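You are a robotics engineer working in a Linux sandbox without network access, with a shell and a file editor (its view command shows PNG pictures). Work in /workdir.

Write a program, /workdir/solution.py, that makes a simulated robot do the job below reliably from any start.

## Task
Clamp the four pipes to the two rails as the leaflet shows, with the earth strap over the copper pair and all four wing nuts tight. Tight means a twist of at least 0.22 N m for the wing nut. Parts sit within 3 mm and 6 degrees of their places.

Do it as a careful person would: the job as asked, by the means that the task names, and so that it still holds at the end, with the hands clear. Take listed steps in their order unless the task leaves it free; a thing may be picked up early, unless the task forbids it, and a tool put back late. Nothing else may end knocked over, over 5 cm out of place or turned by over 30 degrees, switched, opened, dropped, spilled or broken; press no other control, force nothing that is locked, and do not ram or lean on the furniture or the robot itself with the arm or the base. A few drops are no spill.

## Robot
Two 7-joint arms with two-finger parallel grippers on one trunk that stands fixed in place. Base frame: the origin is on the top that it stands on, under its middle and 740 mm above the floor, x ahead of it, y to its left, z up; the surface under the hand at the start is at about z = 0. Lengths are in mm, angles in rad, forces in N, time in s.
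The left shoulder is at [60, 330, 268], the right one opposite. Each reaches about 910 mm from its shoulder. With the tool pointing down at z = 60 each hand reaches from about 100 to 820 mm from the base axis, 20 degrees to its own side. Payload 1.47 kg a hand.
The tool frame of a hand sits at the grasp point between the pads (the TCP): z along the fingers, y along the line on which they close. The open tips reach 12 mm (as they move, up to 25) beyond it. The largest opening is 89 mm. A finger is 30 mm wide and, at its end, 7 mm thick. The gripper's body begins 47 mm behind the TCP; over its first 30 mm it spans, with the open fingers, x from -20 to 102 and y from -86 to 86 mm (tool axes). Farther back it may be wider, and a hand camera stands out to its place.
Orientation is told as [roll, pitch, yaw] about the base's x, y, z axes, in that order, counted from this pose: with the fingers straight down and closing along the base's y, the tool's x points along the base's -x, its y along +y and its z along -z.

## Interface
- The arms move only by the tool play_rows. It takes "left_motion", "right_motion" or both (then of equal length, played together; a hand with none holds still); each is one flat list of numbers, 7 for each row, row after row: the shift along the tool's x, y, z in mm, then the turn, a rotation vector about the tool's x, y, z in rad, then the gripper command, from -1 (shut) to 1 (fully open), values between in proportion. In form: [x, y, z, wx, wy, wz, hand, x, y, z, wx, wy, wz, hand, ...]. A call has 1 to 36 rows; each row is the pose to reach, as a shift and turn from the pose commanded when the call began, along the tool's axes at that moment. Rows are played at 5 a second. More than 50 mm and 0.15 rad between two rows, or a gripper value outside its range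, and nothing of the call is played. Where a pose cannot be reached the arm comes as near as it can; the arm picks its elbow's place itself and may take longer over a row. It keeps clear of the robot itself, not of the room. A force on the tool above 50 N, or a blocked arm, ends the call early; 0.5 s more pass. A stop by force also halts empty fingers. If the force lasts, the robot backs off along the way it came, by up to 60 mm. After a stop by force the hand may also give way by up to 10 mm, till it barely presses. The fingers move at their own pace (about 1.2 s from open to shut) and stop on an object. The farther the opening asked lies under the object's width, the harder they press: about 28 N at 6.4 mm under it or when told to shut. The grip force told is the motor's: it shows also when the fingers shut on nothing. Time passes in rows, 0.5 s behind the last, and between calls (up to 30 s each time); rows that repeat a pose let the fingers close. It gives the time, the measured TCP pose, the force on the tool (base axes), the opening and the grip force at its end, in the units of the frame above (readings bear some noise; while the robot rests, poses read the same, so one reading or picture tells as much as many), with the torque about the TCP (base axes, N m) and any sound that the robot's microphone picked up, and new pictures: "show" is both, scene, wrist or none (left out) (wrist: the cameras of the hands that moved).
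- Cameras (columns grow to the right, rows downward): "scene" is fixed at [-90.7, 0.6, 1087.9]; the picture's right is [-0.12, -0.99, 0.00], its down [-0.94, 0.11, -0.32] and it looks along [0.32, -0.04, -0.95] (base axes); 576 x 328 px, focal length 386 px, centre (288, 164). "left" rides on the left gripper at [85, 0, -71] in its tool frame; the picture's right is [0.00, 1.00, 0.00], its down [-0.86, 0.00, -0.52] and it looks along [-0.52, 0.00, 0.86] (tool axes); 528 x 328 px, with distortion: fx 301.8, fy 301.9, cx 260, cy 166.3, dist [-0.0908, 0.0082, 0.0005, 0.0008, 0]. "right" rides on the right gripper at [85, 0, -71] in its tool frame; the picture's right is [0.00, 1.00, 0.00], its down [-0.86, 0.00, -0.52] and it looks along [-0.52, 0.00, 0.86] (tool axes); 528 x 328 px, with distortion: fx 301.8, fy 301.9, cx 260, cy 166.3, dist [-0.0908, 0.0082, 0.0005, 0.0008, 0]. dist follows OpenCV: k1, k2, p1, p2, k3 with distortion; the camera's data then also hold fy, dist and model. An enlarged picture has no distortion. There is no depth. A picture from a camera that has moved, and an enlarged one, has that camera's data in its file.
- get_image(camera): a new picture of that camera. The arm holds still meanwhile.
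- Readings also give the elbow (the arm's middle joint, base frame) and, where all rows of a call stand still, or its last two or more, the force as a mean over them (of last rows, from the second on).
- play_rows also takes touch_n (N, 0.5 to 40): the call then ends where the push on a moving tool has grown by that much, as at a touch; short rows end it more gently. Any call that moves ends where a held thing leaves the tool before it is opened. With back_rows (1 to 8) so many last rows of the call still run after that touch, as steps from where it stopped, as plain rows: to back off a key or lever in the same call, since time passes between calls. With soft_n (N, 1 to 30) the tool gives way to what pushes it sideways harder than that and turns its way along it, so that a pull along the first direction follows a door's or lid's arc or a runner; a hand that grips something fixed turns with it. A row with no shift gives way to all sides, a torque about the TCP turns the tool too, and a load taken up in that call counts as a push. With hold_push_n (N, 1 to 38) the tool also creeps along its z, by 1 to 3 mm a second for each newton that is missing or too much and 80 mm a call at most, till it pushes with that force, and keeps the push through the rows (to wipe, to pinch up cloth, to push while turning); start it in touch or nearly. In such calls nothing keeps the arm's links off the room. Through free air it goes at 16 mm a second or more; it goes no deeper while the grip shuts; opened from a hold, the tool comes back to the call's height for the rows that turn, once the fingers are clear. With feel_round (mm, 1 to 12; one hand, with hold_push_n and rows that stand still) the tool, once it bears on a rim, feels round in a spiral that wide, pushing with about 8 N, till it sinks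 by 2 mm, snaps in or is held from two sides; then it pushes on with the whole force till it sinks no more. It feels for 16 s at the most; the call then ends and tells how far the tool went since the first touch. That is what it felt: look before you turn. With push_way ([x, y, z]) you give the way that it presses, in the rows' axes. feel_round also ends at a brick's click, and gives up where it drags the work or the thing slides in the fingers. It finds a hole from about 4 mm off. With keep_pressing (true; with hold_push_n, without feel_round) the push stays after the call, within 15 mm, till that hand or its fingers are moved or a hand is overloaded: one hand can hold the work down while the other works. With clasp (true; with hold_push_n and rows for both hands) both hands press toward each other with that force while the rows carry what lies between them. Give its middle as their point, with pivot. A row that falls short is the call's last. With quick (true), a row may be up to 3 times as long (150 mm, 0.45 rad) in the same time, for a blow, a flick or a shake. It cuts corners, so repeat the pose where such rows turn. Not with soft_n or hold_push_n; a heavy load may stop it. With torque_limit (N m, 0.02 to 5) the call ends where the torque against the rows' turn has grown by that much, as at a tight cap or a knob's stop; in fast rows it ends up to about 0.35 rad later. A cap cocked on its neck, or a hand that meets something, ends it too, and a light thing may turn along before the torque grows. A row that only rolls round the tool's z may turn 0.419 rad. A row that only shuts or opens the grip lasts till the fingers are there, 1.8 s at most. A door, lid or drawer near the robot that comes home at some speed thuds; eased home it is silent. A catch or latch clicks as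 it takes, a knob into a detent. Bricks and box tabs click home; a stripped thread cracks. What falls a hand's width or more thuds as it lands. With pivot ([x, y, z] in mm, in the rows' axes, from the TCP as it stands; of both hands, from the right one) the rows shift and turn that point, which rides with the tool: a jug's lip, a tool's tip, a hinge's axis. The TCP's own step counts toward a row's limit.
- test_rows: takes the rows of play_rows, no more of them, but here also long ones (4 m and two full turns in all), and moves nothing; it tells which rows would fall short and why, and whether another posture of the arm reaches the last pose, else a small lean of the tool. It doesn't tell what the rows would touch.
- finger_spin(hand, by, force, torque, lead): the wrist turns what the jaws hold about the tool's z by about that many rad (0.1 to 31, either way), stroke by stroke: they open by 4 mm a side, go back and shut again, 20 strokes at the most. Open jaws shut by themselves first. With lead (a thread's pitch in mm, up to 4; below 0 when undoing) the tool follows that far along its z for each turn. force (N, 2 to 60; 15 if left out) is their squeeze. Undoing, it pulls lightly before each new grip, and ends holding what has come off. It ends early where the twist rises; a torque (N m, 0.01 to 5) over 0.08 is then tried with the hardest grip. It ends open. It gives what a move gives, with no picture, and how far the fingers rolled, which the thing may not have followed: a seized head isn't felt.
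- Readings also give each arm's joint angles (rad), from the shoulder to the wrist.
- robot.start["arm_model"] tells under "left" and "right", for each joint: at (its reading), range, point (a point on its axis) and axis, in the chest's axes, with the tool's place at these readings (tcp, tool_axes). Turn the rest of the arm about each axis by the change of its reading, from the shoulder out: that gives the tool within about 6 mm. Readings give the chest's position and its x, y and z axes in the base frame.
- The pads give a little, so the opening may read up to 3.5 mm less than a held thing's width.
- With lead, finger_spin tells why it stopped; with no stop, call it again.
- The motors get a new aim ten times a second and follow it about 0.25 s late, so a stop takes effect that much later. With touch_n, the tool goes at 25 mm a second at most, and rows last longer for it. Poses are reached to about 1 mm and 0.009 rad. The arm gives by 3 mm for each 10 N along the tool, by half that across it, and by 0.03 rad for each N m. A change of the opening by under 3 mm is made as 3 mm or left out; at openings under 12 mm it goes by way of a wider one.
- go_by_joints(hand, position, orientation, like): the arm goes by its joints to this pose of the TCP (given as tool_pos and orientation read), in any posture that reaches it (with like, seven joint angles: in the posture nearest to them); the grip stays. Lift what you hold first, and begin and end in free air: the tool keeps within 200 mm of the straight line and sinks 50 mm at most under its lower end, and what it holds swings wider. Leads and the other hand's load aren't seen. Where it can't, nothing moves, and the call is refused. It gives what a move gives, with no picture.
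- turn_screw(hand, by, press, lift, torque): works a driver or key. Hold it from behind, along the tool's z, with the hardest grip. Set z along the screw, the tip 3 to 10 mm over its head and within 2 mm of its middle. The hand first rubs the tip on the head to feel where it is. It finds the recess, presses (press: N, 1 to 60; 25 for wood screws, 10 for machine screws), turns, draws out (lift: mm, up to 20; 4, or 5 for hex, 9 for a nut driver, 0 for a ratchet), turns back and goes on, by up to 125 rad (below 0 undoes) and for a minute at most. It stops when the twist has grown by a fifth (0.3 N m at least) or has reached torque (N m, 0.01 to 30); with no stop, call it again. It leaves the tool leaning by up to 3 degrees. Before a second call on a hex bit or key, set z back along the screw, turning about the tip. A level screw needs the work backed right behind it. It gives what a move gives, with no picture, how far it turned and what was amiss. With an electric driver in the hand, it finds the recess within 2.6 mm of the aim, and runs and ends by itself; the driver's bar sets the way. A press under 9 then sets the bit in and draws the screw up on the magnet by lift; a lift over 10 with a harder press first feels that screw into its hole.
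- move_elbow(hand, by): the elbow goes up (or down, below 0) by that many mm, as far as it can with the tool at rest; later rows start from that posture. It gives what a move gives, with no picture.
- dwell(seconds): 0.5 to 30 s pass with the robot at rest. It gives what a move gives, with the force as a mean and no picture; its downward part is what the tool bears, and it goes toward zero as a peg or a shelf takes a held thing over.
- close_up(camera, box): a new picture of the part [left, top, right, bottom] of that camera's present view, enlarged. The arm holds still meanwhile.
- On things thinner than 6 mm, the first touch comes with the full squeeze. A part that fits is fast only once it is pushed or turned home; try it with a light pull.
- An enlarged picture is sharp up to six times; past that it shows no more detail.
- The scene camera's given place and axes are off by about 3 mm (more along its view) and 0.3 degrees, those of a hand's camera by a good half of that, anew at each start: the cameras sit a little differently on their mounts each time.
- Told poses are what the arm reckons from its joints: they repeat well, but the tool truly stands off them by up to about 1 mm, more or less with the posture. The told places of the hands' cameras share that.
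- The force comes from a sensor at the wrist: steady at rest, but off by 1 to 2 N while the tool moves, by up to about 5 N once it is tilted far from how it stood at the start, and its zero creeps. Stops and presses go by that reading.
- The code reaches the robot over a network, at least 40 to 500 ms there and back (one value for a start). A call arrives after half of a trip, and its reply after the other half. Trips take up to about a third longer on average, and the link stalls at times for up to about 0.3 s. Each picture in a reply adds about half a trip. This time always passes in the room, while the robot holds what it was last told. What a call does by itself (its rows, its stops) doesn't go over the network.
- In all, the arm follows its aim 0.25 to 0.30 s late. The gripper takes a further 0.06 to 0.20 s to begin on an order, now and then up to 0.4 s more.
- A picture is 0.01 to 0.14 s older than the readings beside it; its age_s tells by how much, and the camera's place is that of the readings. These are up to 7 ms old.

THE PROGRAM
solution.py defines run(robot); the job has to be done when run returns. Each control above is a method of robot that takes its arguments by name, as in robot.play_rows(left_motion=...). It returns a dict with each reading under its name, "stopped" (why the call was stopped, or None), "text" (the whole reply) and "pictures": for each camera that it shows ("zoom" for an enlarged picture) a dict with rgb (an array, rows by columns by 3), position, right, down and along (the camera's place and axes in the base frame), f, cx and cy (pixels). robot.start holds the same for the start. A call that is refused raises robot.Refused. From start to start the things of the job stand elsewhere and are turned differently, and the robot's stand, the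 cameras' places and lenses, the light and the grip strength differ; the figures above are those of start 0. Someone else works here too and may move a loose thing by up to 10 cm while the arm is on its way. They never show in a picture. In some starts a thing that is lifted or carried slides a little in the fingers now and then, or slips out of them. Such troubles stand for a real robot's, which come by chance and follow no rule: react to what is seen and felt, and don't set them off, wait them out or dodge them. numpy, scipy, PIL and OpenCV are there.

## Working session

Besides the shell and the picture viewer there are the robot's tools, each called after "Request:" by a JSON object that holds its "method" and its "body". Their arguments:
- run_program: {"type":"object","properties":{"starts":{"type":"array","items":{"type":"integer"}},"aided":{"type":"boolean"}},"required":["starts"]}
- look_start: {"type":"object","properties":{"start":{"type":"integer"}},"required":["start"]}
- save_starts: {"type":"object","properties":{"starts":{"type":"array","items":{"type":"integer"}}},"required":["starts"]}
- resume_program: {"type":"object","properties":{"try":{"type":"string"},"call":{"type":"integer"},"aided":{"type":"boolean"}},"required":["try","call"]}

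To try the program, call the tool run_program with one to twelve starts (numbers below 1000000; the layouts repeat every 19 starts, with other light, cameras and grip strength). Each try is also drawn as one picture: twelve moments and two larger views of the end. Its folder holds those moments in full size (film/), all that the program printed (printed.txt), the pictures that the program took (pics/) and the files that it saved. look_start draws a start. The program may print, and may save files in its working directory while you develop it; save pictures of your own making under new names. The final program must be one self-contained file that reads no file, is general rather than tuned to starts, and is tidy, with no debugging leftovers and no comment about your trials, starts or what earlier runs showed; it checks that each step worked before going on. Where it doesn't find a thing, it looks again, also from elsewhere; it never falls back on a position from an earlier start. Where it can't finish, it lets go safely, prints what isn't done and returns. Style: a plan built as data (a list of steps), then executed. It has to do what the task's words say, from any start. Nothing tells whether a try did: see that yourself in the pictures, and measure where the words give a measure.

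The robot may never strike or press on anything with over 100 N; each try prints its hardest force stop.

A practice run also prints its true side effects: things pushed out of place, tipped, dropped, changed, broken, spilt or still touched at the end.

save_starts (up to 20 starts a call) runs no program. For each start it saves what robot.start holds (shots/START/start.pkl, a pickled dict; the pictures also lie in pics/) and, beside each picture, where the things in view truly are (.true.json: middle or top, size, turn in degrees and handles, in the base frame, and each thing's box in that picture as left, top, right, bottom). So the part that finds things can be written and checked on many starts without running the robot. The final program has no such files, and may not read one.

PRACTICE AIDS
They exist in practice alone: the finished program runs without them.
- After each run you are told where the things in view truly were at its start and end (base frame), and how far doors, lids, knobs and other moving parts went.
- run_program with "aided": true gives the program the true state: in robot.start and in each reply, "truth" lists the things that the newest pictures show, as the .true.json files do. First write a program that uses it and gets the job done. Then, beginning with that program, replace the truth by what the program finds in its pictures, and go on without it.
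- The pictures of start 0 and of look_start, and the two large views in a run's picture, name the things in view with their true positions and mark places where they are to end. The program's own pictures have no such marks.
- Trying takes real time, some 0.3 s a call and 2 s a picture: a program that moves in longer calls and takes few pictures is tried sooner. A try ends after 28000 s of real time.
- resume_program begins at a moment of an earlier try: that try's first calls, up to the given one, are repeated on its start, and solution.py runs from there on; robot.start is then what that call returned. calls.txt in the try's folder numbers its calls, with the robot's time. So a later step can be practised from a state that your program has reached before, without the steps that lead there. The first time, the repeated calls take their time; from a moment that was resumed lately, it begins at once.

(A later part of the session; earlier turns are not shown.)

```bash
cd /workdir; cat src/c_arm.py src/e_vision.py
```

```text
# ---------------------------------------------------------------------------------------------
# One arm with its gripper and camera
# ---------------------------------------------------------------------------------------------

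FULL_OPENING = 88.8
LEVEL = turn('y', 180)
CAMERA = pose((85, 0, -71), np.array([[0, 1, 0], [-0.856, 0, -0.517], [-0.517, 0, 0.856]]).T)
CAMERA[:3, :3] = Rotation.from_matrix(CAMERA[:3, :3]).as_matrix()
CAMERA_PITCH, CAMERA_FOCAL, CAMERA_SIZE = 31.1, 301.8, np.array([528, 328])
CAMERA_CENTRE = np.array([260, 166.3])


def tip_length(opening):
    """How far the finger tips reach beyond the TCP."""
    return np.sqrt(55 ** 2 - (opening / 2 - 8.93) ** 2) - 30.04


class Picture:
    """A picture without distortion, with the pose of its camera and of the tool that carries it."""

    def __init__(self, data, opening, mount=np.eye(4), cast=(0, 0)):
        axes = Rotation.from_matrix(np.array([data['right'], data['down'], data['along']]).T).as_matrix()
        self.rgb = np.ascontiguousarray(data['rgb'][..., :3])
        self.told, self.opening, self.cast, self.covers = pose(data['position'], axes), opening, cast, {}
        self.camera, self.tool = self.told @ mount, self.told @ inverse(CAMERA)
        self.focal, self.centre = data['f'], np.array([data['cx'], data['cy']]) - 0.5
        self.size = np.array(self.rgb.shape[1::-1])

    @property
    def eye(self):
        return self.camera[:3, 3]

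    def local(self, points):
        return (points - self.eye) @ self.camera[:3, :3]

    def pixels(self, points):
        local = self.local(points)
        return self.focal * local[..., :2] / np.maximum(local[..., 2:], 1) + self.centre

    def rays(self, pixels):
        flat = (np.asarray(pixels, float) - self.centre) / self.focal
        return np.concatenate([flat, np.ones_like(flat[..., :1])], -1) @ self.camera[:3, :3].T

    def at_height(self, pixels, height):
        rays = self.rays(pixels)
        return self.eye + rays * (height - self.eye[2]) / rays[..., 2:]

    def contains(self, pixels, margin=0):
        return np.all((pixels >= margin) & (pixels <= self.size - 1 - margin), -1)

    def cover(self, shape, place):
        """The drawing of a thing that stays where it is."""
        key = shape, place.tobytes(), self.camera.tobytes()
        if key not in self.covers:
            self.covers[key] = shape.draw(self, place).astype(np.int16)
        return self.covers[key]

    def forget(self):
        """Free the memory of what has been worked out from the picture."""
        self.covers.clear()
        for name in ('tensor', 'distances'):
            vars(self).pop(name, None)

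    def shown(self, things):
        """Those of the things that may come into the picture."""
        def inside(shape, place):
            local = self.local(moved(place, shape.middle))
            return np.all(np.abs(self.focal * local[:2] + (self.centre - self.size / 2) * local[2])
                          < self.size / 2 * local[2] + 1.5 * shape.radius * self.focal)
        return [thing for thing in things if inside(*thing)]


class Arm:
    def __init__(self, robot, side):
        self.robot, self.side, self.chain = robot, side, Chain(robot.start, side)
        self.mount, self.cast, self.load, self.other = np.eye(4), (0, 0), None, None
        x, y, _ = self.chain.shoulder
        self.parking = downward((x + 90, y + np.sign(y) * 560, 370), np.sign(y) * 81)
        self.read(robot.start)
        self.aim, self.grip = self.tool, FULL_OPENING

    def read(self, reply):
        def own(name):
            return reply[f'{self.side}_{name}']
        self.tool = pose(own('tool_pos'), Rotation.from_euler('xyz', own('orientation')).as_matrix()) @ LEVEL
        self.joints, self.opening = np.array(own('joint angles')), own('opening')
        self.force, self.torque = np.array(own('ft_force')), np.array(own('torque'))
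        return reply

    def radius(self, point):
        return float(np.linalg.norm(point[:2] - self.chain.shoulder[:2]))

    def rows(self, path, grips):
        rows = np.c_[[between(self.aim, goal) for goal in path], np.clip(2 * np.array(grips) / FULL_OPENING - 1, -1, 1)]
        for last, row in zip(rows, rows[1:]):
            if last[3:6] @ row[3:6] < -4:
                row[3:6] -= 2 * np.pi * unit(row[3:6])
        return {f'{self.side}_motion': rows.ravel().tolist()}

    def verdict(self, path):
        try:
            return self.robot.test_rows(**self.rows(path, [self.grip] * len(path)))['text']
        except self.robot.Refused:
            return ''

    def can(self, path):
        """Whether the arm can follow the poses without meeting its limits or the robot itself."""
        return 'every row is in reach' in self.verdict(path)

    def could(self, goal):
        """Whether any posture of the arm reaches the pose."""
        text = self.verdict([goal])
        return 'every row is in reach' in text or 'another posture' in text

    def check_load(self, stop):
        """Notice a load that has fallen, or that has turned and is held somehow else."""
        load, loosened = self.load, 'left the tool' in (stop or '')
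        if load and loosened and self.opening >= 2:
            self.read(self.robot.play_rows(**self.rows([self.aim], [0])))
        if load and self.opening < 2:
            self.load = None
            raise Missing(f'the {load.kind.name} slipped out of the fingers', load.kind, self.tool[:3, 3])
        if load and (loosened or abs(self.opening - load.grip.width) > 4.5):
            load.known = False

    def jump(self, goal, like):
        """Go by the joints; tells whether the robot found a way."""
        angles = Rotation.from_matrix((goal @ LEVEL)[:3, :3]).as_euler('xyz')
        try:
            reply = self.read(self.robot.go_by_joints(
                hand=self.side, position=goal[:3, 3].tolist(), orientation=angles.tolist(), like=list(map(float, like))))
        except self.robot.Refused:
            return False
        arrived = not reply['stopped'] and distance(self.tool, goal) < 4
        self.aim = goal if arrived else self.tool
        self.check_load(reply['stopped'])
        return arrived

    def play(self, path, grips=None, **options):
        """Play poses as rows; tells why the robot stopped, or None."""
        grips = grips or [self.grip] * len(path)
        self.grip = grips[-1]
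        for first in range(0, len(path), 36):
            part = slice(first, first + 36)
            try:
                reply = self.read(self.robot.play_rows(**self.rows(path[part], grips[part]), **options))
            except self.robot.Refused as refusal:
                raise Trouble(f'the robot refused a move: {refusal}') from refusal
            stop = reply['stopped'] or ('out of reach' if 'out of reach' in reply['text'] else None)
            self.aim = self.tool if stop or 'hold_push_n' in options else path[part][-1]
            self.check_load(stop)
            if stop:
                return stop
        return None

    def line(self, goal, step=45.0, start=None):
        """Poses along the straight way to the goal."""
        start = self.aim if start is None else start
        way = between(start, goal)
        count = int(max(1, np.ceil(np.linalg.norm(way[:3]) / step), np.ceil(np.linalg.norm(way[3:]) / 0.14)))
        return [start @ nudge(way * (i + 1) / count) for i in range(count)]

    def go(self, goal, step=45.0, **options):
        return self.play(self.line(goal, step), **options)

    def press(self, path, force, **options):
        """Play poses while pushing straight down."""
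        return self.play(path, hold_push_n=force, push_way=(-self.aim[2, :3]).tolist(), **options)

    @property
    def carried(self):
        if not self.load.known:
            raise Trouble(f'the {self.load.kind.name} has turned in the fingers')
        return self.tool @ self.load.place

    def set_grip(self, opening):
        return self.play([self.aim], [opening])

    def photo(self, box=(0, 0, *CAMERA_SIZE)):
        reply = self.robot.close_up(camera=self.side, box=[int(v) for v in box])
        picture = Picture(reply['pictures']['zoom'], self.opening, self.mount, self.cast)
        self.tool = picture.tool
        return picture

    def photo_of(self, points, margin):
        """An enlarged picture that holds the points, with a margin in mm."""
        local = moved(inverse(self.tool @ CAMERA), points)
        flat = local[:, :2] / local[:, 2:]
        flat = flat * (1 - 0.085 * np.minimum(1.2, (flat ** 2).sum(1, keepdims=True)))
        low, high = CAMERA_FOCAL * flat.min(0) + CAMERA_CENTRE, CAMERA_FOCAL * flat.max(0) + CAMERA_CENTRE
        size = high - low + 2 * margin * CAMERA_FOCAL / local[:, 2].mean()
        size = CAMERA_SIZE * np.clip((size / CAMERA_SIZE).max(), 1 / 6, 1)
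        corner = np.clip((low + high - size) / 2, 0, CAMERA_SIZE - size)
        return self.photo(np.round([*corner, *(corner + size)]))


def viewpoint(target, bearing, reach, pitch=CAMERA_PITCH, above=0.0):
    """Tool pose from which the camera sees the target at that distance, so many degrees above the picture's middle."""
    tool = downward((0, 0, 0), bearing, pitch)
    seen = moved(tool @ CAMERA @ turn('x', above), [0, 0, reach])
    return shift(*(np.asarray(target) - seen)) @ tool


# ---------------------------------------------------------------------------------------------
# Fitting shapes to the edges in pictures
# ---------------------------------------------------------------------------------------------


def sample(image, pixels):
    flat = pixels.reshape(-1, pixels.shape[-2], 2).astype(np.float32)
    values = cv2.remap(image, flat, None, cv2.INTER_LINEAR, borderMode=cv2.BORDER_CONSTANT)
    return values.reshape(pixels.shape[:-1] + image.shape[2:])


def edge_tensor(picture):
    """Products of the slopes across and down, summed over brightness and two colour differences."""
    if not hasattr(picture, 'tensor'):
        red, green, blue = np.moveaxis(np.sqrt(picture.rgb.astype(np.float32) + 8) * 20, 2, 0)
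        layers = np.dstack([cv2.GaussianBlur((red + green + blue) / 3, (0, 0), 0.8),
                            cv2.GaussianBlur(np.dstack([1.6 * (red - green), 1.2 * (blue - green)]), (0, 0), 1.2)])
        across, down = (cv2.Scharr(layers, cv2.CV_32F, *order) / 32 for order in ((1, 0), (0, 1)))
        picture.tensor = np.dstack([(across ** 2).sum(2), (across * down).sum(2), (down ** 2).sum(2)])
        picture.grain = max(0.6, float(np.sqrt(np.quantile(picture.tensor[..., 0] + picture.tensor[..., 2], 0.3))))
    return picture.tensor


def edge_strength(tensor, normals):
    """The slope along the normals, less what speaks for an edge that runs another way."""
    x, y = normals[..., 0], normals[..., 1]
    along = tensor[..., 0] * x * x + 2 * tensor[..., 1] * x * y + tensor[..., 2] * y * y
    return np.sqrt(np.maximum(along, 0)) - 0.7 * np.sqrt(np.maximum(tensor[..., 0] + tensor[..., 2] - along, 0))


def image_normals(picture, points, tangents):
    along = unit(picture.pixels(points + 0.2 * tangents) - picture.pixels(points))
    return np.stack([-along[..., 1], along[..., 0]], -1)


def fingers(picture):
    return fingers_shape(round(picture.opening, 1)), picture.tool


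@lru_cache(8)
def fingers_shape(opening):
    tip = tip_length(opening)
    return Shape([loft([rectangle(span(16), (side * (opening / 2 - 0.3), side * (opening / 2 + thick)), z)
                        for thick, z in ((8, tip + 0.7), (16, tip - 45), (45, tip - 46), (45, -60))], DARK)
                  for side in (1, -1)], 100)


def outline(picture, shape, place, others=()):
    """The shape's edge points that show in the picture: places, tangents and weights."""
    keep = shape.facing(moved(inverse(place), picture.eye))
    points, tangents = moved(place, shape.points[keep]), shape.tangents[keep] @ place[:3, :3].T
    pixels = np.clip(np.round(picture.pixels(points)), 0, picture.size - 1).astype(int)
    shown = picture.contains(pixels, 3) & ~shape.hides(shape.draw(picture, place), place, points, pixels)
    for blocker, where in (fingers(picture), *others):
        shown &= ~blocker.hides(picture.cover(blocker, where), where, points, pixels)
    seen_length = np.linalg.norm(np.cross(tangents, unit(points - picture.eye)), axis=1)
    return points[shown], tangents[shown], (shape.weights[keep] * seen_length)[shown]


@dataclass
class Matches:
    """For each outline point: the gap (mm) to the best edge near it, that gap's direction, and its weight."""
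    points: np.ndarray
    gaps: np.ndarray
    ways: np.ndarray
    votes: np.ndarray
    borne: float
    length: float

    def slopes(self, frame):
        """How the gaps close as the points shift along and turn about the frame's axes."""
        return np.c_[self.ways @ frame[:3, :3], np.cross(self.points - frame[:3, 3], self.ways) @ frame[:3, :3]]


def match_edges(picture, shape, place, reach, others=()):
    points, tangents, weights = outline(picture, shape, place, others)
    if len(points) < 6:
        return Matches(np.zeros((0, 3)), np.zeros(0), np.zeros((0, 3)), np.zeros(0), 0.0, 0.0)
    normals, pixels, local = image_normals(picture, points, tangents), picture.pixels(points), picture.local(points)
    scale = picture.focal / local[:, 2]
    radius = max(2.0, reach * float(np.median(scale)))
    steps = np.arange(-np.ceil(radius) - 1, np.ceil(radius) + 2)
    tensor = sample(edge_tensor(picture), pixels[:, None] + steps[:, None] * normals[:, None])
    strength = edge_strength(tensor, normals[:, None])
    before, at, after = strength[:, :-2], strength[:, 1:-1], strength[:, 2:]
    trust = np.where((at >= before) & (at > after), np.maximum(at - picture.grain, 0), 0)
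    trust = trust / (trust + 2.5 * picture.grain)
    best = np.arange(len(points)), np.argmax(trust * np.exp(-0.7 * (steps[1:-1] / radius) ** 2), 1)
    bend = 2 * at[best] - before[best] - after[best] + 1e-6
    gaps = steps[1:-1][best[1]] + np.clip(0.5 * (after[best] - before[best]) / bend, -0.5, 0.5)
    ways = np.c_[normals, -(normals * local[:, :2]).sum(1) / local[:, 2]] @ picture.camera[:3, :3].T
    votes = weights * trust[best] / (1 + (2.5 * gaps / radius) ** 2) * (scale / radius) ** 2
    borne = weights * np.minimum(1, 2 * trust[best]) * (np.abs(gaps) < 0.75 * radius)
    return Matches(points, gaps / scale, ways, votes, borne.sum(), weights.sum())


def stiffness(slack):
    return 1 / np.r_[slack[:3], np.radians(slack[3:])] ** 2


def improve(state, springs, slopes, matches):
    """One least-squares step for a state that springs pull toward zero."""
    slopes = np.concatenate(slopes)
    gaps, votes = np.concatenate([m.gaps for m in matches]), np.concatenate([m.votes for m in matches])
    return state + np.linalg.solve(slopes.T @ (slopes * votes[:, None]) + np.diag(springs),
                                   slopes.T @ (gaps * votes) - springs * state)


def support(matches):
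    return sum(m.borne for m in matches) / (sum(m.length for m in matches) + 1e-9)


def fit(pictures, shape, place, slack, reach=4.0, axes=np.eye(3), others=()):
    """Move the shape onto the pictures' edges; slack tells how far it may shift and turn in these axes.

    Gives the pose and the share of its outline that edges bear out.
    """
    frame, state, start = pose(moved(place, shape.middle), axes), np.zeros(6), place
    for window in np.geomspace(reach, 0.4, 7):
        matches = [match_edges(picture, shape, place, window, others) for picture in pictures]
        here = pose(moved(place, shape.middle), axes)
        state = improve(state, stiffness(slack), [m.slopes(here) for m in matches], matches)
        place = frame @ nudge(state) @ inverse(frame) @ start
    return place, support(matches)


def locate(picture, shape, guess):
    """Fit a big thing that shows within about 20 mm of the guess."""
    starts = [guess @ shift(x, y) for x, y in product(range(-14, 15, 7), repeat=2)]
    return max((fit([picture], shape, start, (20, 20, 2, 0.1, 0.1, 5), 4.5) for start in starts),
               key=lambda result: result[1])[0]


def calibrate(pictures, shape, place):
    """How a camera sits on its mount, and the shape's pose, from pictures taken from several sides."""
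    springs = np.r_[stiffness((20, 20, 0.1, 0.02, 0.02, 5)), stiffness((0.3, 0.3, 0.3, 0.04, 0.04, 0.04))]
    marks, state = shape.points[::20], np.zeros(12)

    def assume(state):
        for picture in pictures:
            picture.camera = picture.told @ nudge(state[6:])
        return place @ nudge(state[:6])

    def misfit(state, seen):
        points = moved(assume(state), marks)
        return np.r_[np.ravel([picture.pixels(points) for picture in pictures]) - seen, np.sqrt(springs) * state]
    for _ in range(2):
        here = assume(state)
        seen = np.ravel([picture.pixels(moved(locate(picture, shape, here), marks)) for picture in pictures])
        state = least_squares(misfit, state, args=(seen,), loss='soft_l1', x_scale='jac').x
    for window in np.geomspace(2, 0.5, 8):
        here = assume(state)
        matches = [match_edges(picture, shape, here, window) for picture in pictures]
        slopes = [np.c_[m.slopes(here), -m.slopes(picture.camera)] for m, picture in zip(matches, pictures)]
        state = improve(state, springs, slopes, matches)
    return nudge(state[6:]), assume(state), support(matches)


def find_stud_end(picture, tip):
    """The middle of the flat end of a stud near this point, and the share of its rim that shows."""
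    offsets = np.array([(x, y, 0) for x, y in product(np.arange(-3.5, 3.51, 0.125), repeat=2)])
    tensor, trusts = edge_tensor(picture), []
    for radius, z in ((3.15, 0), (4, -0.9)):
        rim = circle(radius, 0, 0, z)
        normals = image_normals(picture, tip + rim, np.cross(rim, (0, 0, 1)) / radius)
        strength = edge_strength(sample(tensor, picture.pixels(tip + offsets[:, None] + rim)), normals).clip(0)
        trusts.append((strength / (strength + 4 * picture.grain)).mean(1))
    best = np.argmax(trusts[0] + 0.4 * trusts[1])
    return tip + offsets[best], trusts[0][best]
```

```bash
cd /workdir; cat src/d_shapes.py; cat dev/log.py; cat tmp/st.py; cat tmp/v.py
```

```text
# ---------------------------------------------------------------------------------------------
# Shapes of the things
# ---------------------------------------------------------------------------------------------

MAT, BLUE, DARK, METAL, COPPER, YELLOW, RED, OTHER = range(8)


@dataclass
class Solid:
    faces: list
    paint: int
    outlined: bool = True


def loft(rings, paint, outlined=True):
    """The closed body through equally long rings of corners."""
    rings = np.array(rings, float)
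    faces = [rings[0][::-1], rings[-1]]
    for low, high in zip(rings, rings[1:]):
        faces += [np.array([low[i - 1], low[i], high[i], high[i - 1]]) for i in range(len(low))]
    if sum(face[0] @ area_vector(face) for face in faces) < 0:
        faces = [face[::-1] for face in faces]
    return Solid(faces, paint, outlined)


def area_vector(face):
    return np.cross(face, np.roll(face, -1, 0)).sum(0) / 2


def prism(outline, width, paint):
    """An outline in x and z, drawn out along y."""
    return loft([[(x, y, z) for x, z in outline] for y in (-width / 2, width / 2)], paint)


def rectangle(xs, ys, z):
    return np.array([(xs[0], ys[0], z), (xs[1], ys[0], z), (xs[1], ys[1], z), (xs[0], ys[1], z)], float)


def block(xs, ys, zs, paint, outlined=True):
    return loft([rectangle(xs, ys, z) for z in zs], paint, outlined)


def circle(radius, x, y, z):
    angles = np.arange(24) * np.pi / 12
    return np.c_[x + radius * np.cos(angles), y + radius * np.sin(angles), np.full(24, z)]


def lathe(profile, paint, place=np.eye(4)):
    return loft([moved(place, circle(radius, 0, 0, z)) for radius, z in profile], paint)


def mark(outline):
    """A flat outline on a face, such as the rim of a hole."""
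    return Solid([outline], OTHER)


def span(half, middle=0.0):
    return middle - half, middle + half


class Shape:
    """Faces of a body, and points along every edge that can show in a picture."""

    def __init__(self, solids, spacing):
        bodies = [solid for solid in solids if len(solid.faces) > 1]
        faces = [face for solid in bodies for face in solid.faces]
        self.paints = np.array([solid.paint for solid in bodies for _ in solid.faces])
        self.corners = np.concatenate(faces)
        self.cuts = np.cumsum([0] + [len(face) for face in faces])
        self.normals = unit(np.array([area_vector(face) for face in faces]))
        self.middles = np.array([face.mean(0) for face in faces])
        self.low, self.high = self.corners.min(0), self.corners.max(0)
        self.middle, self.radius = (self.low + self.high) / 2, np.linalg.norm(self.high - self.low) / 2
        samples = [sample for solid in solids if solid.outlined for sample in self.edge_samples(solid, spacing)]
        self.points, self.tangents, self.sides, self.sharp, self.weights = map(np.array, zip(*samples))

    @staticmethod
    def edge_samples(solid, spacing):
        owners = {}
        for face in solid.faces:
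            for start, end in zip(face, np.roll(face, -1, 0)):
                owners[(*start, *end)] = unit(area_vector(face))
        for key, first in owners.items():
            start, end, twin = np.array(key[:3]), np.array(key[3:]), key[3:] + key[:3]
            second = owners.get(twin, first)
            sharp = twin not in owners or first @ second < 0.8
            if (twin in owners and twin < key) or not (sharp or np.cross(first, second) @ (end - start) > 0):
                continue
            length = np.linalg.norm(end - start)
            count = int(np.ceil(length / spacing))
            for i in range(count):
                yield start + (end - start) * (i + 0.5) / count, unit(end - start), (first, second), sharp, length / count

    def facing(self, eyes):
        """Which edge points show from eyes (in the shape's axes), if nothing lies in between."""
        front = np.einsum('nsk,...nk->...ns', self.sides, eyes[..., None, :] - self.points) > 0
        return (front[..., 0] ^ front[..., 1]) | (self.sharp & front[..., 0])

    def draw(self, picture, place):
        """The number of the face at each pixel, or -1."""
        eye = moved(inverse(place), picture.eye)
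        corners = moved(place, self.corners)
        pixels = np.round(np.clip(picture.pixels(corners), -4e4, 4e4) * 8).astype(np.int32)
        ahead = np.minimum.reduceat(picture.local(corners)[:, 2], self.cuts[:-1]) > 5
        front = np.flatnonzero(ahead & (((eye - self.middles) * self.normals).sum(1) > 0))
        canvas = np.full(picture.size[::-1], -1, np.int32)
        for i in front[np.argsort(-np.linalg.norm(self.middles[front] - eye, axis=1))]:
            cv2.fillPoly(canvas, [pixels[self.cuts[i]:self.cuts[i + 1]]], int(i), shift=3)
        return canvas

    def hides(self, drawing, place, points, pixels):
        """Which of the points lie behind the shape."""
        faces = drawing[pixels[:, 1], pixels[:, 0]]
        return (faces >= 0) & (((moved(inverse(place), points) - self.middles[faces]) * self.normals[faces]).sum(1) < -0.4)


def grooved(length, offset, radius, back, land, axis):
    """Outline of a clamp half: a flat back, and two grooves whose axes lie beyond the lands."""
    reach = np.arccos(abs(axis - land) / radius)
    arcs = [(side * offset - radius * np.sin(a), axis + np.sign(back - axis) * radius * np.cos(a))
            for side in (1, -1) for a in np.linspace(-reach, reach, 9)]
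    return [(-length / 2, back), (length / 2, back), (length / 2, land), *arcs, (-length / 2, land)]


KEY_DEPTH = 4


def saddle_shape(length, height, offset, radius, paint):
    keys = [loft([rectangle(span(10.5 - inset, side * length / 4), span(10.5 - inset), z)
                  for inset, z in ((1.7, 0), (0, KEY_DEPTH))], paint) for side in (1, -1)]
    return Shape([prism(grooved(length, offset, radius, KEY_DEPTH, height, height + 1.2), 30, paint), *keys,
                  mark(circle(4.8, 0, 0, height)), mark(circle(4.8, 0, 0, KEY_DEPTH)[::-1])], 2.5)


def top_shape(length, height, offset, radius, paint):
    return Shape([prism(grooved(length, offset, radius, height - 2.8, 0, -0.5), 30, paint),
                  block(span(length / 2 - 2), span(14.8), (height - 2.8, height), METAL),
                  mark(circle(4.8, 0, 0, height)), mark(circle(4.8, 0, 0, 0)[::-1])], 2.5)


def nut_shape():
    wing = [(7.8, 3.3), (13.8, 5.6), (18.8, 12.5), (19.2, 18.1), (16.1, 21.1), (11.2, 19), (6.3, 10.5)]
    return Shape([lathe([(8.5, 0), (6.9, 10.4)], METAL), *(prism([(s * x, z) for x, z in wing], 4, METAL) for s in (1, -1)),
                  mark(circle(4.35, 0, 0, 10.4)), mark(circle(4.35, 0, 0, 0)[::-1])], 1.2)


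def strap_shape():
    legs = [prism([(s * 76, 0), (s * 76, 2), (s * 30, 2), (s * 22, 14), (s * 21, 13), (s * 29, 0)], 20.5, COPPER)
            for s in (1, -1)]
    sleeve = loft([rectangle(span(22.5 - inset), span(11 - inset), z) for inset, z in
                   ((3, 8), (0.9, 8.9), (0, 11), (0, 17), (0.9, 19.1), (3, 20))], YELLOW)
    return Shape([*legs, sleeve, mark(circle(5.15, 65, 0, 2)), mark(circle(5.15, -65, 0, 2))], 2.5)


def pipe_shape(radius, paint, cap):
    along = turn('y', 90)
    return Shape([lathe([(radius, -87), (radius, 87)], paint, along),
                  *(lathe([(radius + 0.7, s * 87), (radius + 0.7, s * 100)], cap, along) for s in (1, -1))], 4)


RAILS, RAIL_TOP = (-65, 65), 24
LEAFLET_LEAN, STRAP_THICKNESS = 140, 2
SMALL_STUD, LARGE_STUD = (62.2, 80.3), (-56, 88.7)
STUD_TIPS = [(x, y, tip) for y, tip in (SMALL_STUD, LARGE_STUD) for x in RAILS]


def stud_solids(tips):
    return [lathe([(4, RAIL_TOP - 2), (4, z)], METAL, shift(x, y)) for x, y, z in tips]


def plate_shape():
    solids = [block(span(95), span(150), (0, 3), OTHER)]
    for x in RAILS:
        for lip in (x - 15.85, x + 15.85):
            solids += [block(span(4.65, lip), span(130), (3, RAIL_TOP), METAL, outlined=False),
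                       mark(rectangle(span(4.65, lip), span(130), RAIL_TOP))]
        solids.append(block(span(11.2, x), span(130), (3, 5), METAL, outlined=False))
    return Shape([*solids, *stud_solids(STUD_TIPS), *(mark(circle(4, 0, y, 4)) for y in span(140))], 4)


def rack_shape():
    return Shape([block(span(75), span(118.5), (0, 6), COPPER)], 4)


def leaflet_shape():
    """A folded card; its origin is the middle of the front edge, and x points into it."""
    front = np.array([(0, 210, 0), (0, -210, 0), (LEAFLET_LEAN, -210, 265), (LEAFLET_LEAN, 210, 265)])
    steps = [block((LEAFLET_LEAN * z / 265, 195), span(210), (z, z + 10), OTHER, False) for z in range(0, 265, 10)]
    return Shape([mark(front), block((0, 1), span(1), (-2, -1), OTHER, False)], 8), Shape([*steps, mark(front)], 100)


@dataclass(eq=False)
class Kind:
    """A kind of loose part: how it looks, how it can lie, and across what it can be gripped."""
    name: str
    shape: Shape
    patch: tuple
    rests: tuple
    anchor: tuple = None
    ground: float = 0.0

    def resting(self, index):
        """The pose in which it lies on z = 0 with its middle over the origin."""
        tilted = turn(*self.rests[index]) @ shift(*-self.shape.middle)
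        return shift(z=-moved(tilted, self.shape.corners)[:, 2].min()) @ tilted


BLOCK_RESTS = ('x', 0), ('x', 90), ('x', 180), ('y', 90)
NUT_RESTS = ('x', 100), ('x', 113), ('x', 0), ('x', 180), ('zx', (10, 100)), ('zx', (-10, 100))
SMALL_SADDLE = Kind('small saddle', saddle_shape(76, 22, 21, 11.3, BLUE), (BLUE, 500, 4500), BLOCK_RESTS)
LARGE_SADDLE = Kind('large saddle', saddle_shape(96, 27, 26, 16.3, DARK), (DARK, 600, 6500), BLOCK_RESTS)
SMALL_TOP = Kind('small top', top_shape(76, 21, 21, 11.3, BLUE), (METAL, 1200, 3600), BLOCK_RESTS)
LARGE_TOP = Kind('large top', top_shape(96, 26, 26, 16.3, DARK), (METAL, 1600, 4600), BLOCK_RESTS)
HOT_PIPE = Kind('hot pipe', pipe_shape(11, COPPER, RED), (RED, 120, 1200), (('x', 0),), (93, 0, 5), 5.3)
COLD_PIPE = Kind('cold pipe', pipe_shape(11, COPPER, BLUE), (BLUE, 120, 1200), (('x', 0),), (93, 0, 5), 5.3)
WASTE_PIPE = Kind('waste pipe', pipe_shape(16, OTHER, METAL), (METAL, 3500, 9500), (('x', 0),), None, 5.3)
PIPES = HOT_PIPE, COLD_PIPE, WASTE_PIPE
STRAP = Kind('earth strap', strap_shape(), (YELLOW, 150, 1800), (('x', 0), ('x', 90), ('x', 180)))
NUT = Kind('wing nut', nut_shape(), (METAL, 40, 900), NUT_RESTS)
PLATE, RACK, STUDS = plate_shape(), rack_shape(), Shape(stud_solids(STUD_TIPS), 2)
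COLUMN = Shape([lathe([(63, 0), (63, 10)], METAL), lathe([(50, 10), (50, 330)], METAL)], 100)
MAST = Shape([lathe([(47, 0), (47, 105)], METAL), lathe([(35, 105), (35, 700)], DARK, turn('y', -12))], 100)
LEAFLET_FRONT, LEAFLET = leaflet_shape()




# ---- development instrumentation ----
import pickle, time as _time
np.set_printoptions(precision=1, suppress=True, linewidth=220)
_S = dict(clock=0, n=0, truth=[], last=None)
_print = print
_LOG = open('log.txt', 'w', buffering=1)
def L(*a): _print(f"[{_S['clock']:.0f}|{_S['n']}]", *a, file=_LOG)
import sys, traceback, faulthandler, resource
faulthandler.enable(file=_LOG)
def print(*a): (_print(traceback.format_exc()[-700:]) if sys.exc_info()[1] and not isinstance(sys.exc_info()[1], Trouble) else None); L('PRINT', *a); (_print(str(a[0])[:90]) if str(a[0]).startswith('stopped') else None)
def P(T): return f"{T[:3,3]} b{heading(T):.0f} l{lean(T):.0f}"
def six(v): return np.r_[v[:3], np.degrees(v[3:])]
class Spy:
    def __init__(s, r): s.r = r; s.start = r.start; s.Refused = r.Refused
    def __getattr__(s, n):
        def f(**k):
            _S['n'] += 1
            try: d = getattr(s.r, n)(**k)
            except s.Refused as e:
                _S['n'] -= 1
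                (L('   REFUSED', n, str(e)[:150]) if 'found no way' not in str(e) else None); raise
            _S['clock'] = d.get('clock', _S['clock']); _S['last'] = d
            if d.get('truth'):
                t = d['truth']; _S['truth'] = t.get('things', t) if isinstance(t, dict) else t
            ex = [l for l in d['text'].split('\n') if l and not l.startswith(('left_', 'right_', 'clock', 'chest'))]
            if n == 'test_rows':
                if 'every row is' not in d['text']: L('   test', ' '.join(ex)[:300])
            elif n not in ('close_up', 'get_image'):
                side = k.get('hand') or ('left' if 'left_motion' in k else 'right')
                o = {a: b for a, b in k.items() if a in ('touch_n', 'hold_push_n', 'torque_limit', 'feel_round')}
                ex = [e.replace('the force on the tool changed by as much as was asked','touch').replace('stopped in row','st').split('; the ')[0][:100] for e in ex if 'joints allow' not in e and 'stops so far' not in e and 'arm so far' not in e]
                if any('leant' in e or 'blocked' in e for e in ex): L('PRINT LEANT:', ex[0], d[side+'_joint angles'])
                if o or ex or VERBOSE: L('   ', n[:4], side[0], o or '', np.array(d[side+'_tool_pos']), 'F', np.array(d[side+'_ft_force']), 'Tz', d[side+'_torque'][2], 'w', d[side+'_opening'], 'q7', d[side+'_joint angles'][6], ex or '')
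            return d
        return f
VERBOSE = False
_pics = []
def _wrap(owner, name, before=None, after=None):
    g = owner[name] if isinstance(owner, dict) else getattr(owner, name)
    static = not isinstance(owner, dict) and isinstance(owner.__dict__[name], staticmethod)
    def f(*a, **k):
        b = before(*a, **k) if before else None
        r = g(*a, **k)
        if after: after(r, b, *a, **k)
        return r
    if isinstance(owner, dict): owner[name] = f
    else: setattr(owner, name, staticmethod(f) if static else f)
def _true(kind, p):
    c = [t for t in _S['truth'] if t['name'].split()[0] == kind.name.split()[0] and t['name'].split()[-1] == kind.name.split()[-1]]
    if not c: return ''
    t = min(c, key=lambda t: np.linalg.norm(p-t['centre'])); return f"true {p-t['centre']} y{t['yaw']} t{t['tilt']}"
def _shot(r, b, arm, *a, **k):
    _S['pic'] = r; _pics.append(dict(n=_S['n'], side=arm.side, pic=_S['last']['pictures']['zoom'], opening=arm.opening, mount=arm.mount, load=arm.load and (arm.load.kind.name, arm.load.place)))
def _draw(tag, shape, place, others=()):
    p = _S['pic']; im = p.rgb.copy()
    for u, v in p.pixels(outline(p, shape, place, others)[0]): cv2.circle(im, (int(u*8), int(v*8)), 6, (255, 0, 255), -1, cv2.LINE_AA, 3)
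    _pics[-1].update(tag=tag, place=place); cv2.imwrite(f"v{_S['n']:04d}_{tag}.jpg", im[:, :, ::-1])
_wrap(Arm, 'photo', after=_shot)
_wrap(Workplace, 'take_in', lambda *a, **k: MEM and L('rss', resource.getrusage(resource.RUSAGE_SELF).ru_maxrss//1000, round(_time.process_time())))
MEM = False
_wrap(Workplace, 'calibrate', after=lambda r, b, s, arm: L('cal', arm.side, six(between(np.eye(4), arm.mount)), P(s.plates[arm]) if arm in s.plates else None))
_wrap(Workplace, 'survey', after=lambda r, b, s: L('survey', '; '.join(f"{p.kind.name} {p.middle[:2].round()} {p.quality:.2f}" for p in sorted(s.room.loose, key=lambda p: (p.kind.name, -p.quality)))))
def _ins(r, b, s, arm, part): L('inspect', part.kind.name, part.middle, 'moved', part.middle-b, f'q{part.quality:.2f} up{part.place[2,2]:.2f}', _true(part.kind, part.middle)); _draw('insp', part.kind.shape, part.place)
_wrap(Workplace, 'inspect', lambda s, arm, part: part.middle, _ins)
_wrap(Workplace, 'pick', lambda s, part, g: L('PICK', part.kind.name, g.arm.side, 'w', g.grip.width, P(g.tool), f'cost {g.cost:.1f}', 'direct' if g.direct else 'relay'))
_wrap(Workplace, 'push', lambda s, part, g: L('PUSH', part.kind.name, g.arm.side, part.middle, P(g.tool), 'by', g.push, f'cost {g.cost:.1f}'))
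_wrap(globals(), 'slip_out', after=lambda r, b, arm, space: r and L('  SLIPPED OUT to', P(arm.aim)))
def _ml(r, b, arm): L('  load', six(between(b, arm.load.place)), f'borne {r:.2f} w{arm.opening}', _true(arm.load.kind, moved(arm.tool@arm.load.place, arm.load.kind.shape.middle))); _draw('load', arm.load.kind.shape, _S['pic'].tool@arm.load.place)
_wrap(Workplace, 'measure_load', lambda arm: arm.load.place, _ml)
_wrap(Workplace, 'search', lambda s, kind, near, **k: L('SEARCH', kind.name, near, k), lambda r, b, s, kind, near, **k: L('found', '; '.join(f'{p.middle[:2].round()} q{p.quality:.2f} u{p.place[2,2]:.1f}' for p in s.room.loose if p.kind is kind and p.quality > 0.5)))
_wrap(Workplace, 'set_down', after=lambda r, b, s, arm, *a: L('SET DOWN', s.room.loose[-1].middle))
_wrap(Workplace, 'send', after=lambda r, b, s, arm, goal, *a: r or L('  NO WAY', arm.side, P(goal), 'from', P(arm.aim), arm.joints.tolist()))
def _fit(r, b, pictures, shape, place, *a, **k):
    _S['fit'] = r
STUD_END = Shape([mark(circle(3.15, 0, 0, 0)), block((0, 1), span(1), (-30, -29), OTHER, False)], 1)
def _st(r, b, picture, tip): L('  stud', r[0]-tip, f'{r[1]:.2f}'); _draw('stud', STUD_END, shift(*r[0]))
_wrap(globals(), 'find_stud_end', after=_st)
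_wrap(globals(), 'fit', after=_fit)
def _cf(r, b, place, arm, step, seat):
    p = place.room.mounted[-1]; L('  confirm', six(between(seat, p.place)), f"{_S['fit'][1]:.2f}", _true(p.kind, moved(seat, p.kind.shape.middle))); _draw('conf', p.kind.shape, p.place)
_wrap(globals(), 'confirm', lambda place, arm, step, seat: L(f'  seated {over_seat(arm, seat):.1f}', arm.force), _cf)
_wrap(globals(), 'lower', after=lambda r, b, arm, seat, h, **k: L('  lowered', f'over {over_seat(arm, seat):.1f} (from {h:.1f})', (arm.carried-seat)[:2,3]))
def _fn(r, b, place, arm, nut, seat): L('  nut', six(between(seat, nut.place)), f"{_S['fit'][1]:.2f}", _true(NUT, nut.middle)); _draw('nut', NUT.shape, nut.place)
_wrap(globals(), 'find_nut', after=_fn)
import io, base64, zlib
def _named():
    d = {k: v for k, v in globals().items() if isinstance(v, (Kind, Shape))}
    d.update({k+'.shape': v.shape for k, v in d.items() if isinstance(v, Kind)})
    d.update({f'{k.name}.g{i}': g for k, gs in GRIPS.items() for i, g in enumerate(gs)})
    return d
def _save(r, b, place, step):
    names = {id(v): k for k, v in _named().items()}
    class Pk(pickle.Pickler):
        def persistent_id(s, o): return 'robot' if isinstance(o, Spy) else (o.__name__ if isinstance(o, type) and o.__name__ in globals() and globals()[o.__name__] is o and not o.__module__.startswith(('scipy', 'numpy')) else names.get(id(o)))
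    place.done = getattr(place, 'done', len(place.room.mounted) - 1) + 1
    place.room.key = place.room.last_space = None
    f = io.BytesIO(); Pk(f).dump((place, _S['n']))
    open(f'state{place.done:02d}_{_S["n"]}.bin', 'wb').write(base64.b64encode(zlib.compress(f.getvalue())))
_wrap(globals(), 'carry_out', after=_save)
_wrap(Workplace, 'survey', after=lambda r, b, s: _save(r, b, s, None))
def _resume(text, extra=0, count=99):
    global Workplace, make_plan
    mp, W = make_plan, Workplace
    def load(robot, kinds):
        names = {**globals(), **_named(), 'robot': robot, 'Workplace': W}
        class Un(pickle.Unpickler):
            def persistent_load(s, k): return names[k]
        place, _S['n'] = Un(io.BytesIO(zlib.decompress(base64.b64decode(text)))).load()
        W.survey = lambda s: None
        for a in place.arms: a.chain.clockwise = np.sign(a.chain.axes[6] @ a.chain.tool[:3, 2])
        place.arms[1].other, place.arms[0].other = place.arms
        for k in ('mishaps', 'losses', 'phantoms'): setattr(place, k, getattr(place, k, []))
        place.done += extra
        place.kinds = kinds; del _S['plan'][:place.done]; del _S['plan'][count:]
        globals()['Workplace'] = W
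        return place
    def plan(): _S['plan'] = mp(); return _S['plan']
    Workplace, make_plan = load, plan
_run = run
def run(robot):
    try: _run(Spy(robot))
    finally:
        L('END cpu', _time.process_time(), 'rss', resource.getrusage(resource.RUSAGE_SELF).ru_maxrss//1000); _print('end', _S['clock'], _S['n'])
        if KEEP: pickle.dump(_pics, open('pics.pkl', 'wb'))
KEEP = True
def _sp(r, b, pictures, kind, spot, room):
    L('  perched', kind.name, 'at', moved(inverse(room.fixtures[-1][1]), spot)[:2], len(pictures), 'views:', moved(inverse(room.fixtures[-1][1]), r.middle), r.place[2,:3], f'q{r.quality:.2f}'); _draw('perch', kind.shape, r.place)
_wrap(globals(), 'sight_perched', after=_sp)

_lo = look_over
def look_over(place, step):
    global fit
    f0, out = fit, []
    def f1(pictures, shape, pl, *a, **k):
        r = f0(pictures, shape, pl, *a, **k); out.append(f'{r[1]:.2f}/{distance(r[0], pl):.1f}'); return r
    fit = f1
    try: _lo(place, step)
    finally: fit = f0; L('LOOK', ' '.join(out))

_td0 = turn_down
def turn_down(arm, first, sector, height, idle):
    p0, out = arm.play, []
    def p1(path, *a, **k):
        r = p0(path, *a, **k)
        if len(path) == 2 and not k: out.append(f'{arm.torque[2]-idle:.2f}' + (f'/w{arm.opening}' if arm.opening > 4.4 else ''))
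        return r
    arm.play = p1
    try: _td0(arm, first, sector, height, idle)
    finally: del arm.play; L('TWIST', len(out), ' '.join(out[-12:]), 'gf', _S['last'][arm.side+'_finger_force'])
"""offline: load a saved state.  place,plan=state('033_start13',3)"""
import glob,pickle,io,zlib,base64,sys
import __main__ as M
src=''.join(open(f).read()+'\n\n' for f in sorted(glob.glob('/workdir/src/[a-z]_*.py')))
exec(compile(src,'sol','exec'),M.__dict__)
G=M.__dict__
G['np'].set_printoptions(precision=1,suppress=True,linewidth=200)
def named():
    d = {k: v for k, v in G.items() if isinstance(v, (G['Kind'], G['Shape']))}
    d.update({k+'.shape': v.shape for k, v in d.items() if isinstance(v, G['Kind'])})
    d.update({f'{k.name}.g{i}': g for k, gs in G['GRIPS'].items() for i, g in enumerate(gs)})
    return d
def state(run,n):
    names={**G,**named(),'robot':None}
    class Un(pickle.Unpickler):
        def persistent_load(s,k): return names[k]
    f=glob.glob(f'/workdir/runs/{run}/state{n:02d}_*.bin')[0]
    pl=Un(io.BytesIO(zlib.decompress(base64.b64decode(open(f).read())))).load()[0]; pl.arms[1].other,pl.arms[0].other=pl.arms
    return pl,G["make_plan"]()
def P(T): return f"{T[:3,3]} b{G['heading'](T):.0f} l{G['lean'](T):.0f}"
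def pics(run): return pickle.load(open(f'/workdir/runs/{run}/pics.pkl','rb'))
def layout(s):
    class Fake: start=pickle.load(open(f'/workdir/shots/{s}/start.pkl','rb'))
    d=pickle.load(open(f'/workdir/tmp/lay/{s}.pkl','rb')); plan=G['make_plan']()
    place=G['Workplace'](Fake,[st.kind for st in plan if st.fetch]); kinds={k.name:k for k in place.kinds}
    for a in place.arms:
        a.aim=a.tool=a.parking; a.joints=a.chain.postures(a.aim)[0][0]
        if a.side in d['plates']: place.plates[a]=d['plates'][a.side]
    place.room.fixtures+=list(zip((G['RACK'],G['LEAFLET'],G['PLATE']),d['fix'])); place.room.clutter=d['clutter']
    place.room.loose=[G['Sighting'](kinds[k],p,q) for k,p,q in d['loose']]
    return place,plan
__all__=[k for k in {**G,**globals()} if not k.startswith('_')]
globals().update({k:v for k,v in G.items() if k not in globals()})
"""v.py RUN n1 n2 ... : montage of raw pictures by call number -> tmp/a.png"""
import sys,pickle,cv2,numpy as np
ps={p['n']:p for p in pickle.load(open(f'/workdir/runs/{sys.argv[1]}/pics.pkl','rb'))}
ims=[]
for n in sys.argv[2:]:
    k=min(ps,key=lambda k:abs(k-int(n))); im=cv2.resize(ps[k]['pic']['rgb'][:,:,:3],(528,328))[:,:,::-1].copy()
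    cv2.putText(im,str(k),(4,20),0,0.7,(0,255,255),2); ims.append(im)
c=3 if len(ims)>4 or len(ims)==3 else min(2,len(ims))
while len(ims)%c: ims.append(ims[0]*0)
cv2.imwrite('/workdir/tmp/a.png',np.vstack([np.hstack(ims[i:i+c]) for i in range(0,len(ims),c)]))
```

```bash
cd /workdir; python3 tmp/v.py 073_start195 862 872 926 936 947; awk -F'[][|]' '$3>=855 && $3<=1060' runs/073_start195/log.txt | cut -c1-220 | head -120
```

```text
[1483|856] inspect wing nut [ 352.  -150.    10.5] moved [-8.4  0.3 -0.1] q0.73 up1.00 
[1487|858] PICK wing nut left w 4 [ 352.  -150.    36.4] b-100 l0 cost 2.5 direct
[1489|859]     play l {'touch_n': 4} [ 352.5 -150.1   36.4] F [ 0.2  0.5 -0.9] Tz 0.03 w 24.3 q7 -0.689 
[1492|862]   load [-0.2  0.   0.1 -0.   1.  -0.1] borne 0.86 w3.8 
[1497|868]   stud [-0.2 -0.1  0. ] 0.75
[1499|871]   stud [ 0.1 -0.2  0. ] 0.47
[1499|872]   load [ 3.6 -0.1 -4.2  0.   0.5 -0. ] borne 0.81 w3.8 
[1504|874]     play l {'touch_n': 4} [279.5  33.6 124.8] F [-0.2  0.9 -0.1] Tz 0.03 w 3.8 q7 0.937 ['st 8 (left hand): touch']
[1504|874]   lowered over 8.9 (from 17.5) [ 0.5 -0.2]
[1508|875]     play l {'hold_push_n': 4} [274.2  28.9 124.5] F [-1.2  0.3  5. ] Tz 0.05 w 3.8 q7 -1.108 
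[1511|876]     play l {'touch_n': 6} [273.6  30.8 128.3] F [ 0.5  0.2 -0.7] Tz 0.03 w 3.8 q7 -1.108 
[1511|876] PRINT wing nut on the near large top: the wing nut doesn't catch the thread
[1517|883]   stud [-0.1 -0.1  0. ] 0.76
[1519|886]   stud [ 0.  -0.2  0. ] 0.54
[1519|887]   load [-0. -0.  0.  0.  0. -0.] borne 0.78 w3.8 
[1524|889]     play l {'touch_n': 4} [279.4  33.3 124.8] F [ 0.4  0.4 -0.5] Tz 0.03 w 3.8 q7 0.935 ['st 8 (left hand): touch']
[1524|889]   lowered over 8.9 (from 17.5) [ 0.4 -0.4]
[1528|890]     play l {'hold_push_n': 4} [273.9  28.7 124.6] F [ 1.3 -0.8  3.9] Tz 0.03 w 3.8 q7 -1.107 
[1531|891]     play l {'touch_n': 6} [273.4  30.5 127.7] F [ 0.3  0.5 -1. ] Tz 0.02 w 3.8 q7 -1.107 
[1531|891] PRINT wing nut on the near large top: the wing nut doesn't catch the thread
[1537|898]   stud [-0.2 -0.2  0. ] 0.78
[1539|901]   stud [ 0.1 -0.1  0. ] 0.49
[1539|902]   load [-0.  -0.1  0.   0.  -0.  -0. ] borne 0.81 w3.8 
[1544|904]     play l {'touch_n': 4} [279.7  33.6 124.5] F [-0.1  1.2 -0.4] Tz 0.03 w 3.8 q7 0.932 ['st 8 (left hand): touch']
[1544|904]   lowered over 8.7 (from 17.5) [ 0.6 -0. ]
[1548|905]     play l {'hold_push_n': 4} [273.6  28.9 124.6] F [-1.1  0.5  5.2] Tz 0.04 w 3.8 q7 -1.105 
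[1551|906]     play l {'touch_n': 6} [273.   30.4 127.9] F [ 0.6  0.2 -1. ] Tz 0.02 w 3.8 q7 -1.1 
[1551|906] PRINT wing nut on the near large top: the wing nut doesn't catch the thread
[1561|913]     play l {'touch_n': 3} [ 317.8 -153.8   36.5] F [ 0.3  0.4 -0.3] Tz 0.03 w 3.8 q7 -1.0 ['st 15 (left hand): touch']
[1565|916] SET DOWN [ 320.5 -150.    10.6]
[1571|920] inspect wing nut [ 318.3 -152.7   10.6] moved [-2.2 -2.7  0. ] q0.71 up1.00 
[1574|922] PICK wing nut left w 4 [ 318.3 -152.7   36.3] b-120 l0 cost 2.5 direct
[1576|923]     play l {'touch_n': 4} [ 318.9 -153.1   36.8] F [ 0.4  0.1 -0.5] Tz 0.03 w 24.0 q7 -1.0 
[1579|926]   load [-0.   0.   0.1 -0.   0.3 -0.1] borne 0.80 w3.8 
[1585|932]   stud [-0.2 -0.1  0. ] 0.75
[1587|935]   stud [-0.2 -0.4  0. ] 0.50
[1587|936]   load [ 3.6 -0.1 -4.2  0.   0.7 -0. ] borne 0.79 w3.8 
[1593|938]     play l {'touch_n': 4} [279.2  33.4 124.8] F [0.1 0.2 0.1] Tz 0.03 w 3.8 q7 0.932 ['st 9 (left hand): touch']
[1593|938]   lowered over 8.7 (from 17.5) [ 0.3 -0.4]
[1596|939]     play l {'hold_push_n': 4} [273.9  29.5 124.9] F [ 0.2 -0.3  4.9] Tz 0.04 w 3.8 q7 -1.105 
[1599|940]     play l {'touch_n': 6} [273.5  30.5 127.8] F [ 0.3  0.2 -0.7] Tz 0.02 w 3.8 q7 -1.105 
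[1602|942] PRINT done: wing nut on the near large top
[1608|947] PRINT wing nut on the near large top tight: the wing nut doesn't show on its stud
[1612|952] PRINT wing nut on the near large top tight: the wing nut doesn't show on its stud
[1616|957] PRINT wing nut on the near large top tight: the wing nut doesn't show on its stud
[1620|962] PRINT wing nut on the near large top tight: the wing nut doesn't show on its stud
[1624|967] PRINT wing nut on the near large top tight: the wing nut doesn't show on its stud
[1629|972] PRINT wing nut on the near large top tight: the wing nut doesn't show on its stud
[1634|977] PRINT wing nut on the near large top tight: the wing nut doesn't show on its stud
[1640|982] PRINT wing nut on the near large top tight: the wing nut doesn't show on its stud
[1645|987] PRINT wing nut on the near large top tight: the wing nut doesn't show on its stud
[1645|988]    test right hand would fall short: row 1 (row 1: the arm would meet the robot's body; short by 325.0 mm and 0.663 rad; no clear posture reaches the last pose from here; it does with the tool turned by [-0.26
[1645|989]    test right hand would fall short: row 1 (row 1: the arm would meet the robot's body; short by 350.0 mm and 0.82 rad; no clear posture reaches the last pose from here; it does with the tool turned by [-0.454
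[1645|990]    test right hand would fall short: row 1 (row 1: the arm would meet the robot's body; short by 98.0 mm and 0.175 rad; no clear posture reaches the last pose from here; it does with the tool turned by [-0.367
[1645|991]    test right hand would fall short: row 1 (row 1: the arm would meet the robot's body; short by 373.0 mm and 0.96 rad; no clear posture reaches the last pose from here; it does with the tool turned by [-0.367
[1645|992]    test right hand would fall short: row 1 (row 1: the arm would meet the other arm; short by 96.0 mm and 0.14 rad; no clear posture reaches the last pose from here; it does with the tool turned by [0.506, 0.1
[1645|993]    test right hand would fall short: row 1 (row 1: the arm would meet the robot's body; short by 385.0 mm and 1.117 rad; no clear posture reaches the last pose from here; it does with the tool turned by [-0.26
[1645|994]    test right hand would fall short: row 1 (row 1: the arm would meet the other arm; short by 96.0 mm and 0.105 rad; no clear posture reaches the last pose from here; it does with the tool turned by [0.454, 0.
[1645|995]    test right hand would fall short: row 1 (row 1: the arm would meet the robot's body; short by 400.0 mm and 1.257 rad; no clear posture reaches the last pose from here; it does with the tool turned by [-0.14
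[1645|996]    test right hand would fall short: row 1 (row 1: the arm would meet the other arm; short by 96.0 mm and 0.105 rad; no clear posture reaches the last pose from here; it does with the tool turned by [0.367, 0.
[1651|1001] PRINT wing nut on the near large top tight: the wing nut doesn't show on its stud
[1655|1006] PRINT wing nut on the near large top tight: the wing nut doesn't show on its stud
[1655|1007]    test right hand would fall short: row 1 (row 1: the arm would meet the other arm; short by 83.0 mm and 0.262 rad; no clear posture reaches the last pose from here; it does with the tool turned by [0.0, 0.5
[1655|1008]    test right hand would fall short: row 1 (row 1: the arm would meet the other arm; short by 83.0 mm and 0.244 rad; no clear posture reaches the last pose from here; it does with the tool turned by [0.14, 0.
[1659|1013] PRINT wing nut on the near large top tight: the wing nut doesn't show on its stud
[1663|1018] PRINT wing nut on the near large top tight: the wing nut doesn't show on its stud
[1663|1019]    test right hand would fall short: row 1 (row 1: the arm would meet the other arm; short by 83.0 mm and 0.209 rad; no clear posture reaches the last pose from here; it does with the tool turned by [0.262, 0
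[1663|1020]    test right hand would fall short: row 1 (row 1: the arm would meet the other arm; short by 83.0 mm and 0.192 rad; no clear posture reaches the last pose from here; it does with the tool turned by [0.367, 0
[1663|1020] PRINT wing nut on the near large top tight: no hand gets at the wing nut
[1663|1020] PRINT wing nut on the near large top tight: no hand gets at the wing nut
[1663|1020] PRINT wing nut on the near large top tight: no hand gets at the wing nut
[1663|1020] PRINT wing nut on the near large top tight: no hand gets at the wing nut
[1663|1020] PRINT wing nut on the near large top tight: no hand gets at the wing nut
[1663|1020] PRINT wing nut on the near large top tight: no hand gets at the wing nut
[1663|1020] PRINT wing nut on the near large top tight: no hand gets at the wing nut
[1663|1020] PRINT stopped: gave up after 20 attempts
[1663|1020] PRINT not done: wing nut on the near large top tight; wing nut on the far large top; wing nut on the far large top tight; a last look at the work
[1670|1022] END cpu 115.311618772 rss 327
```

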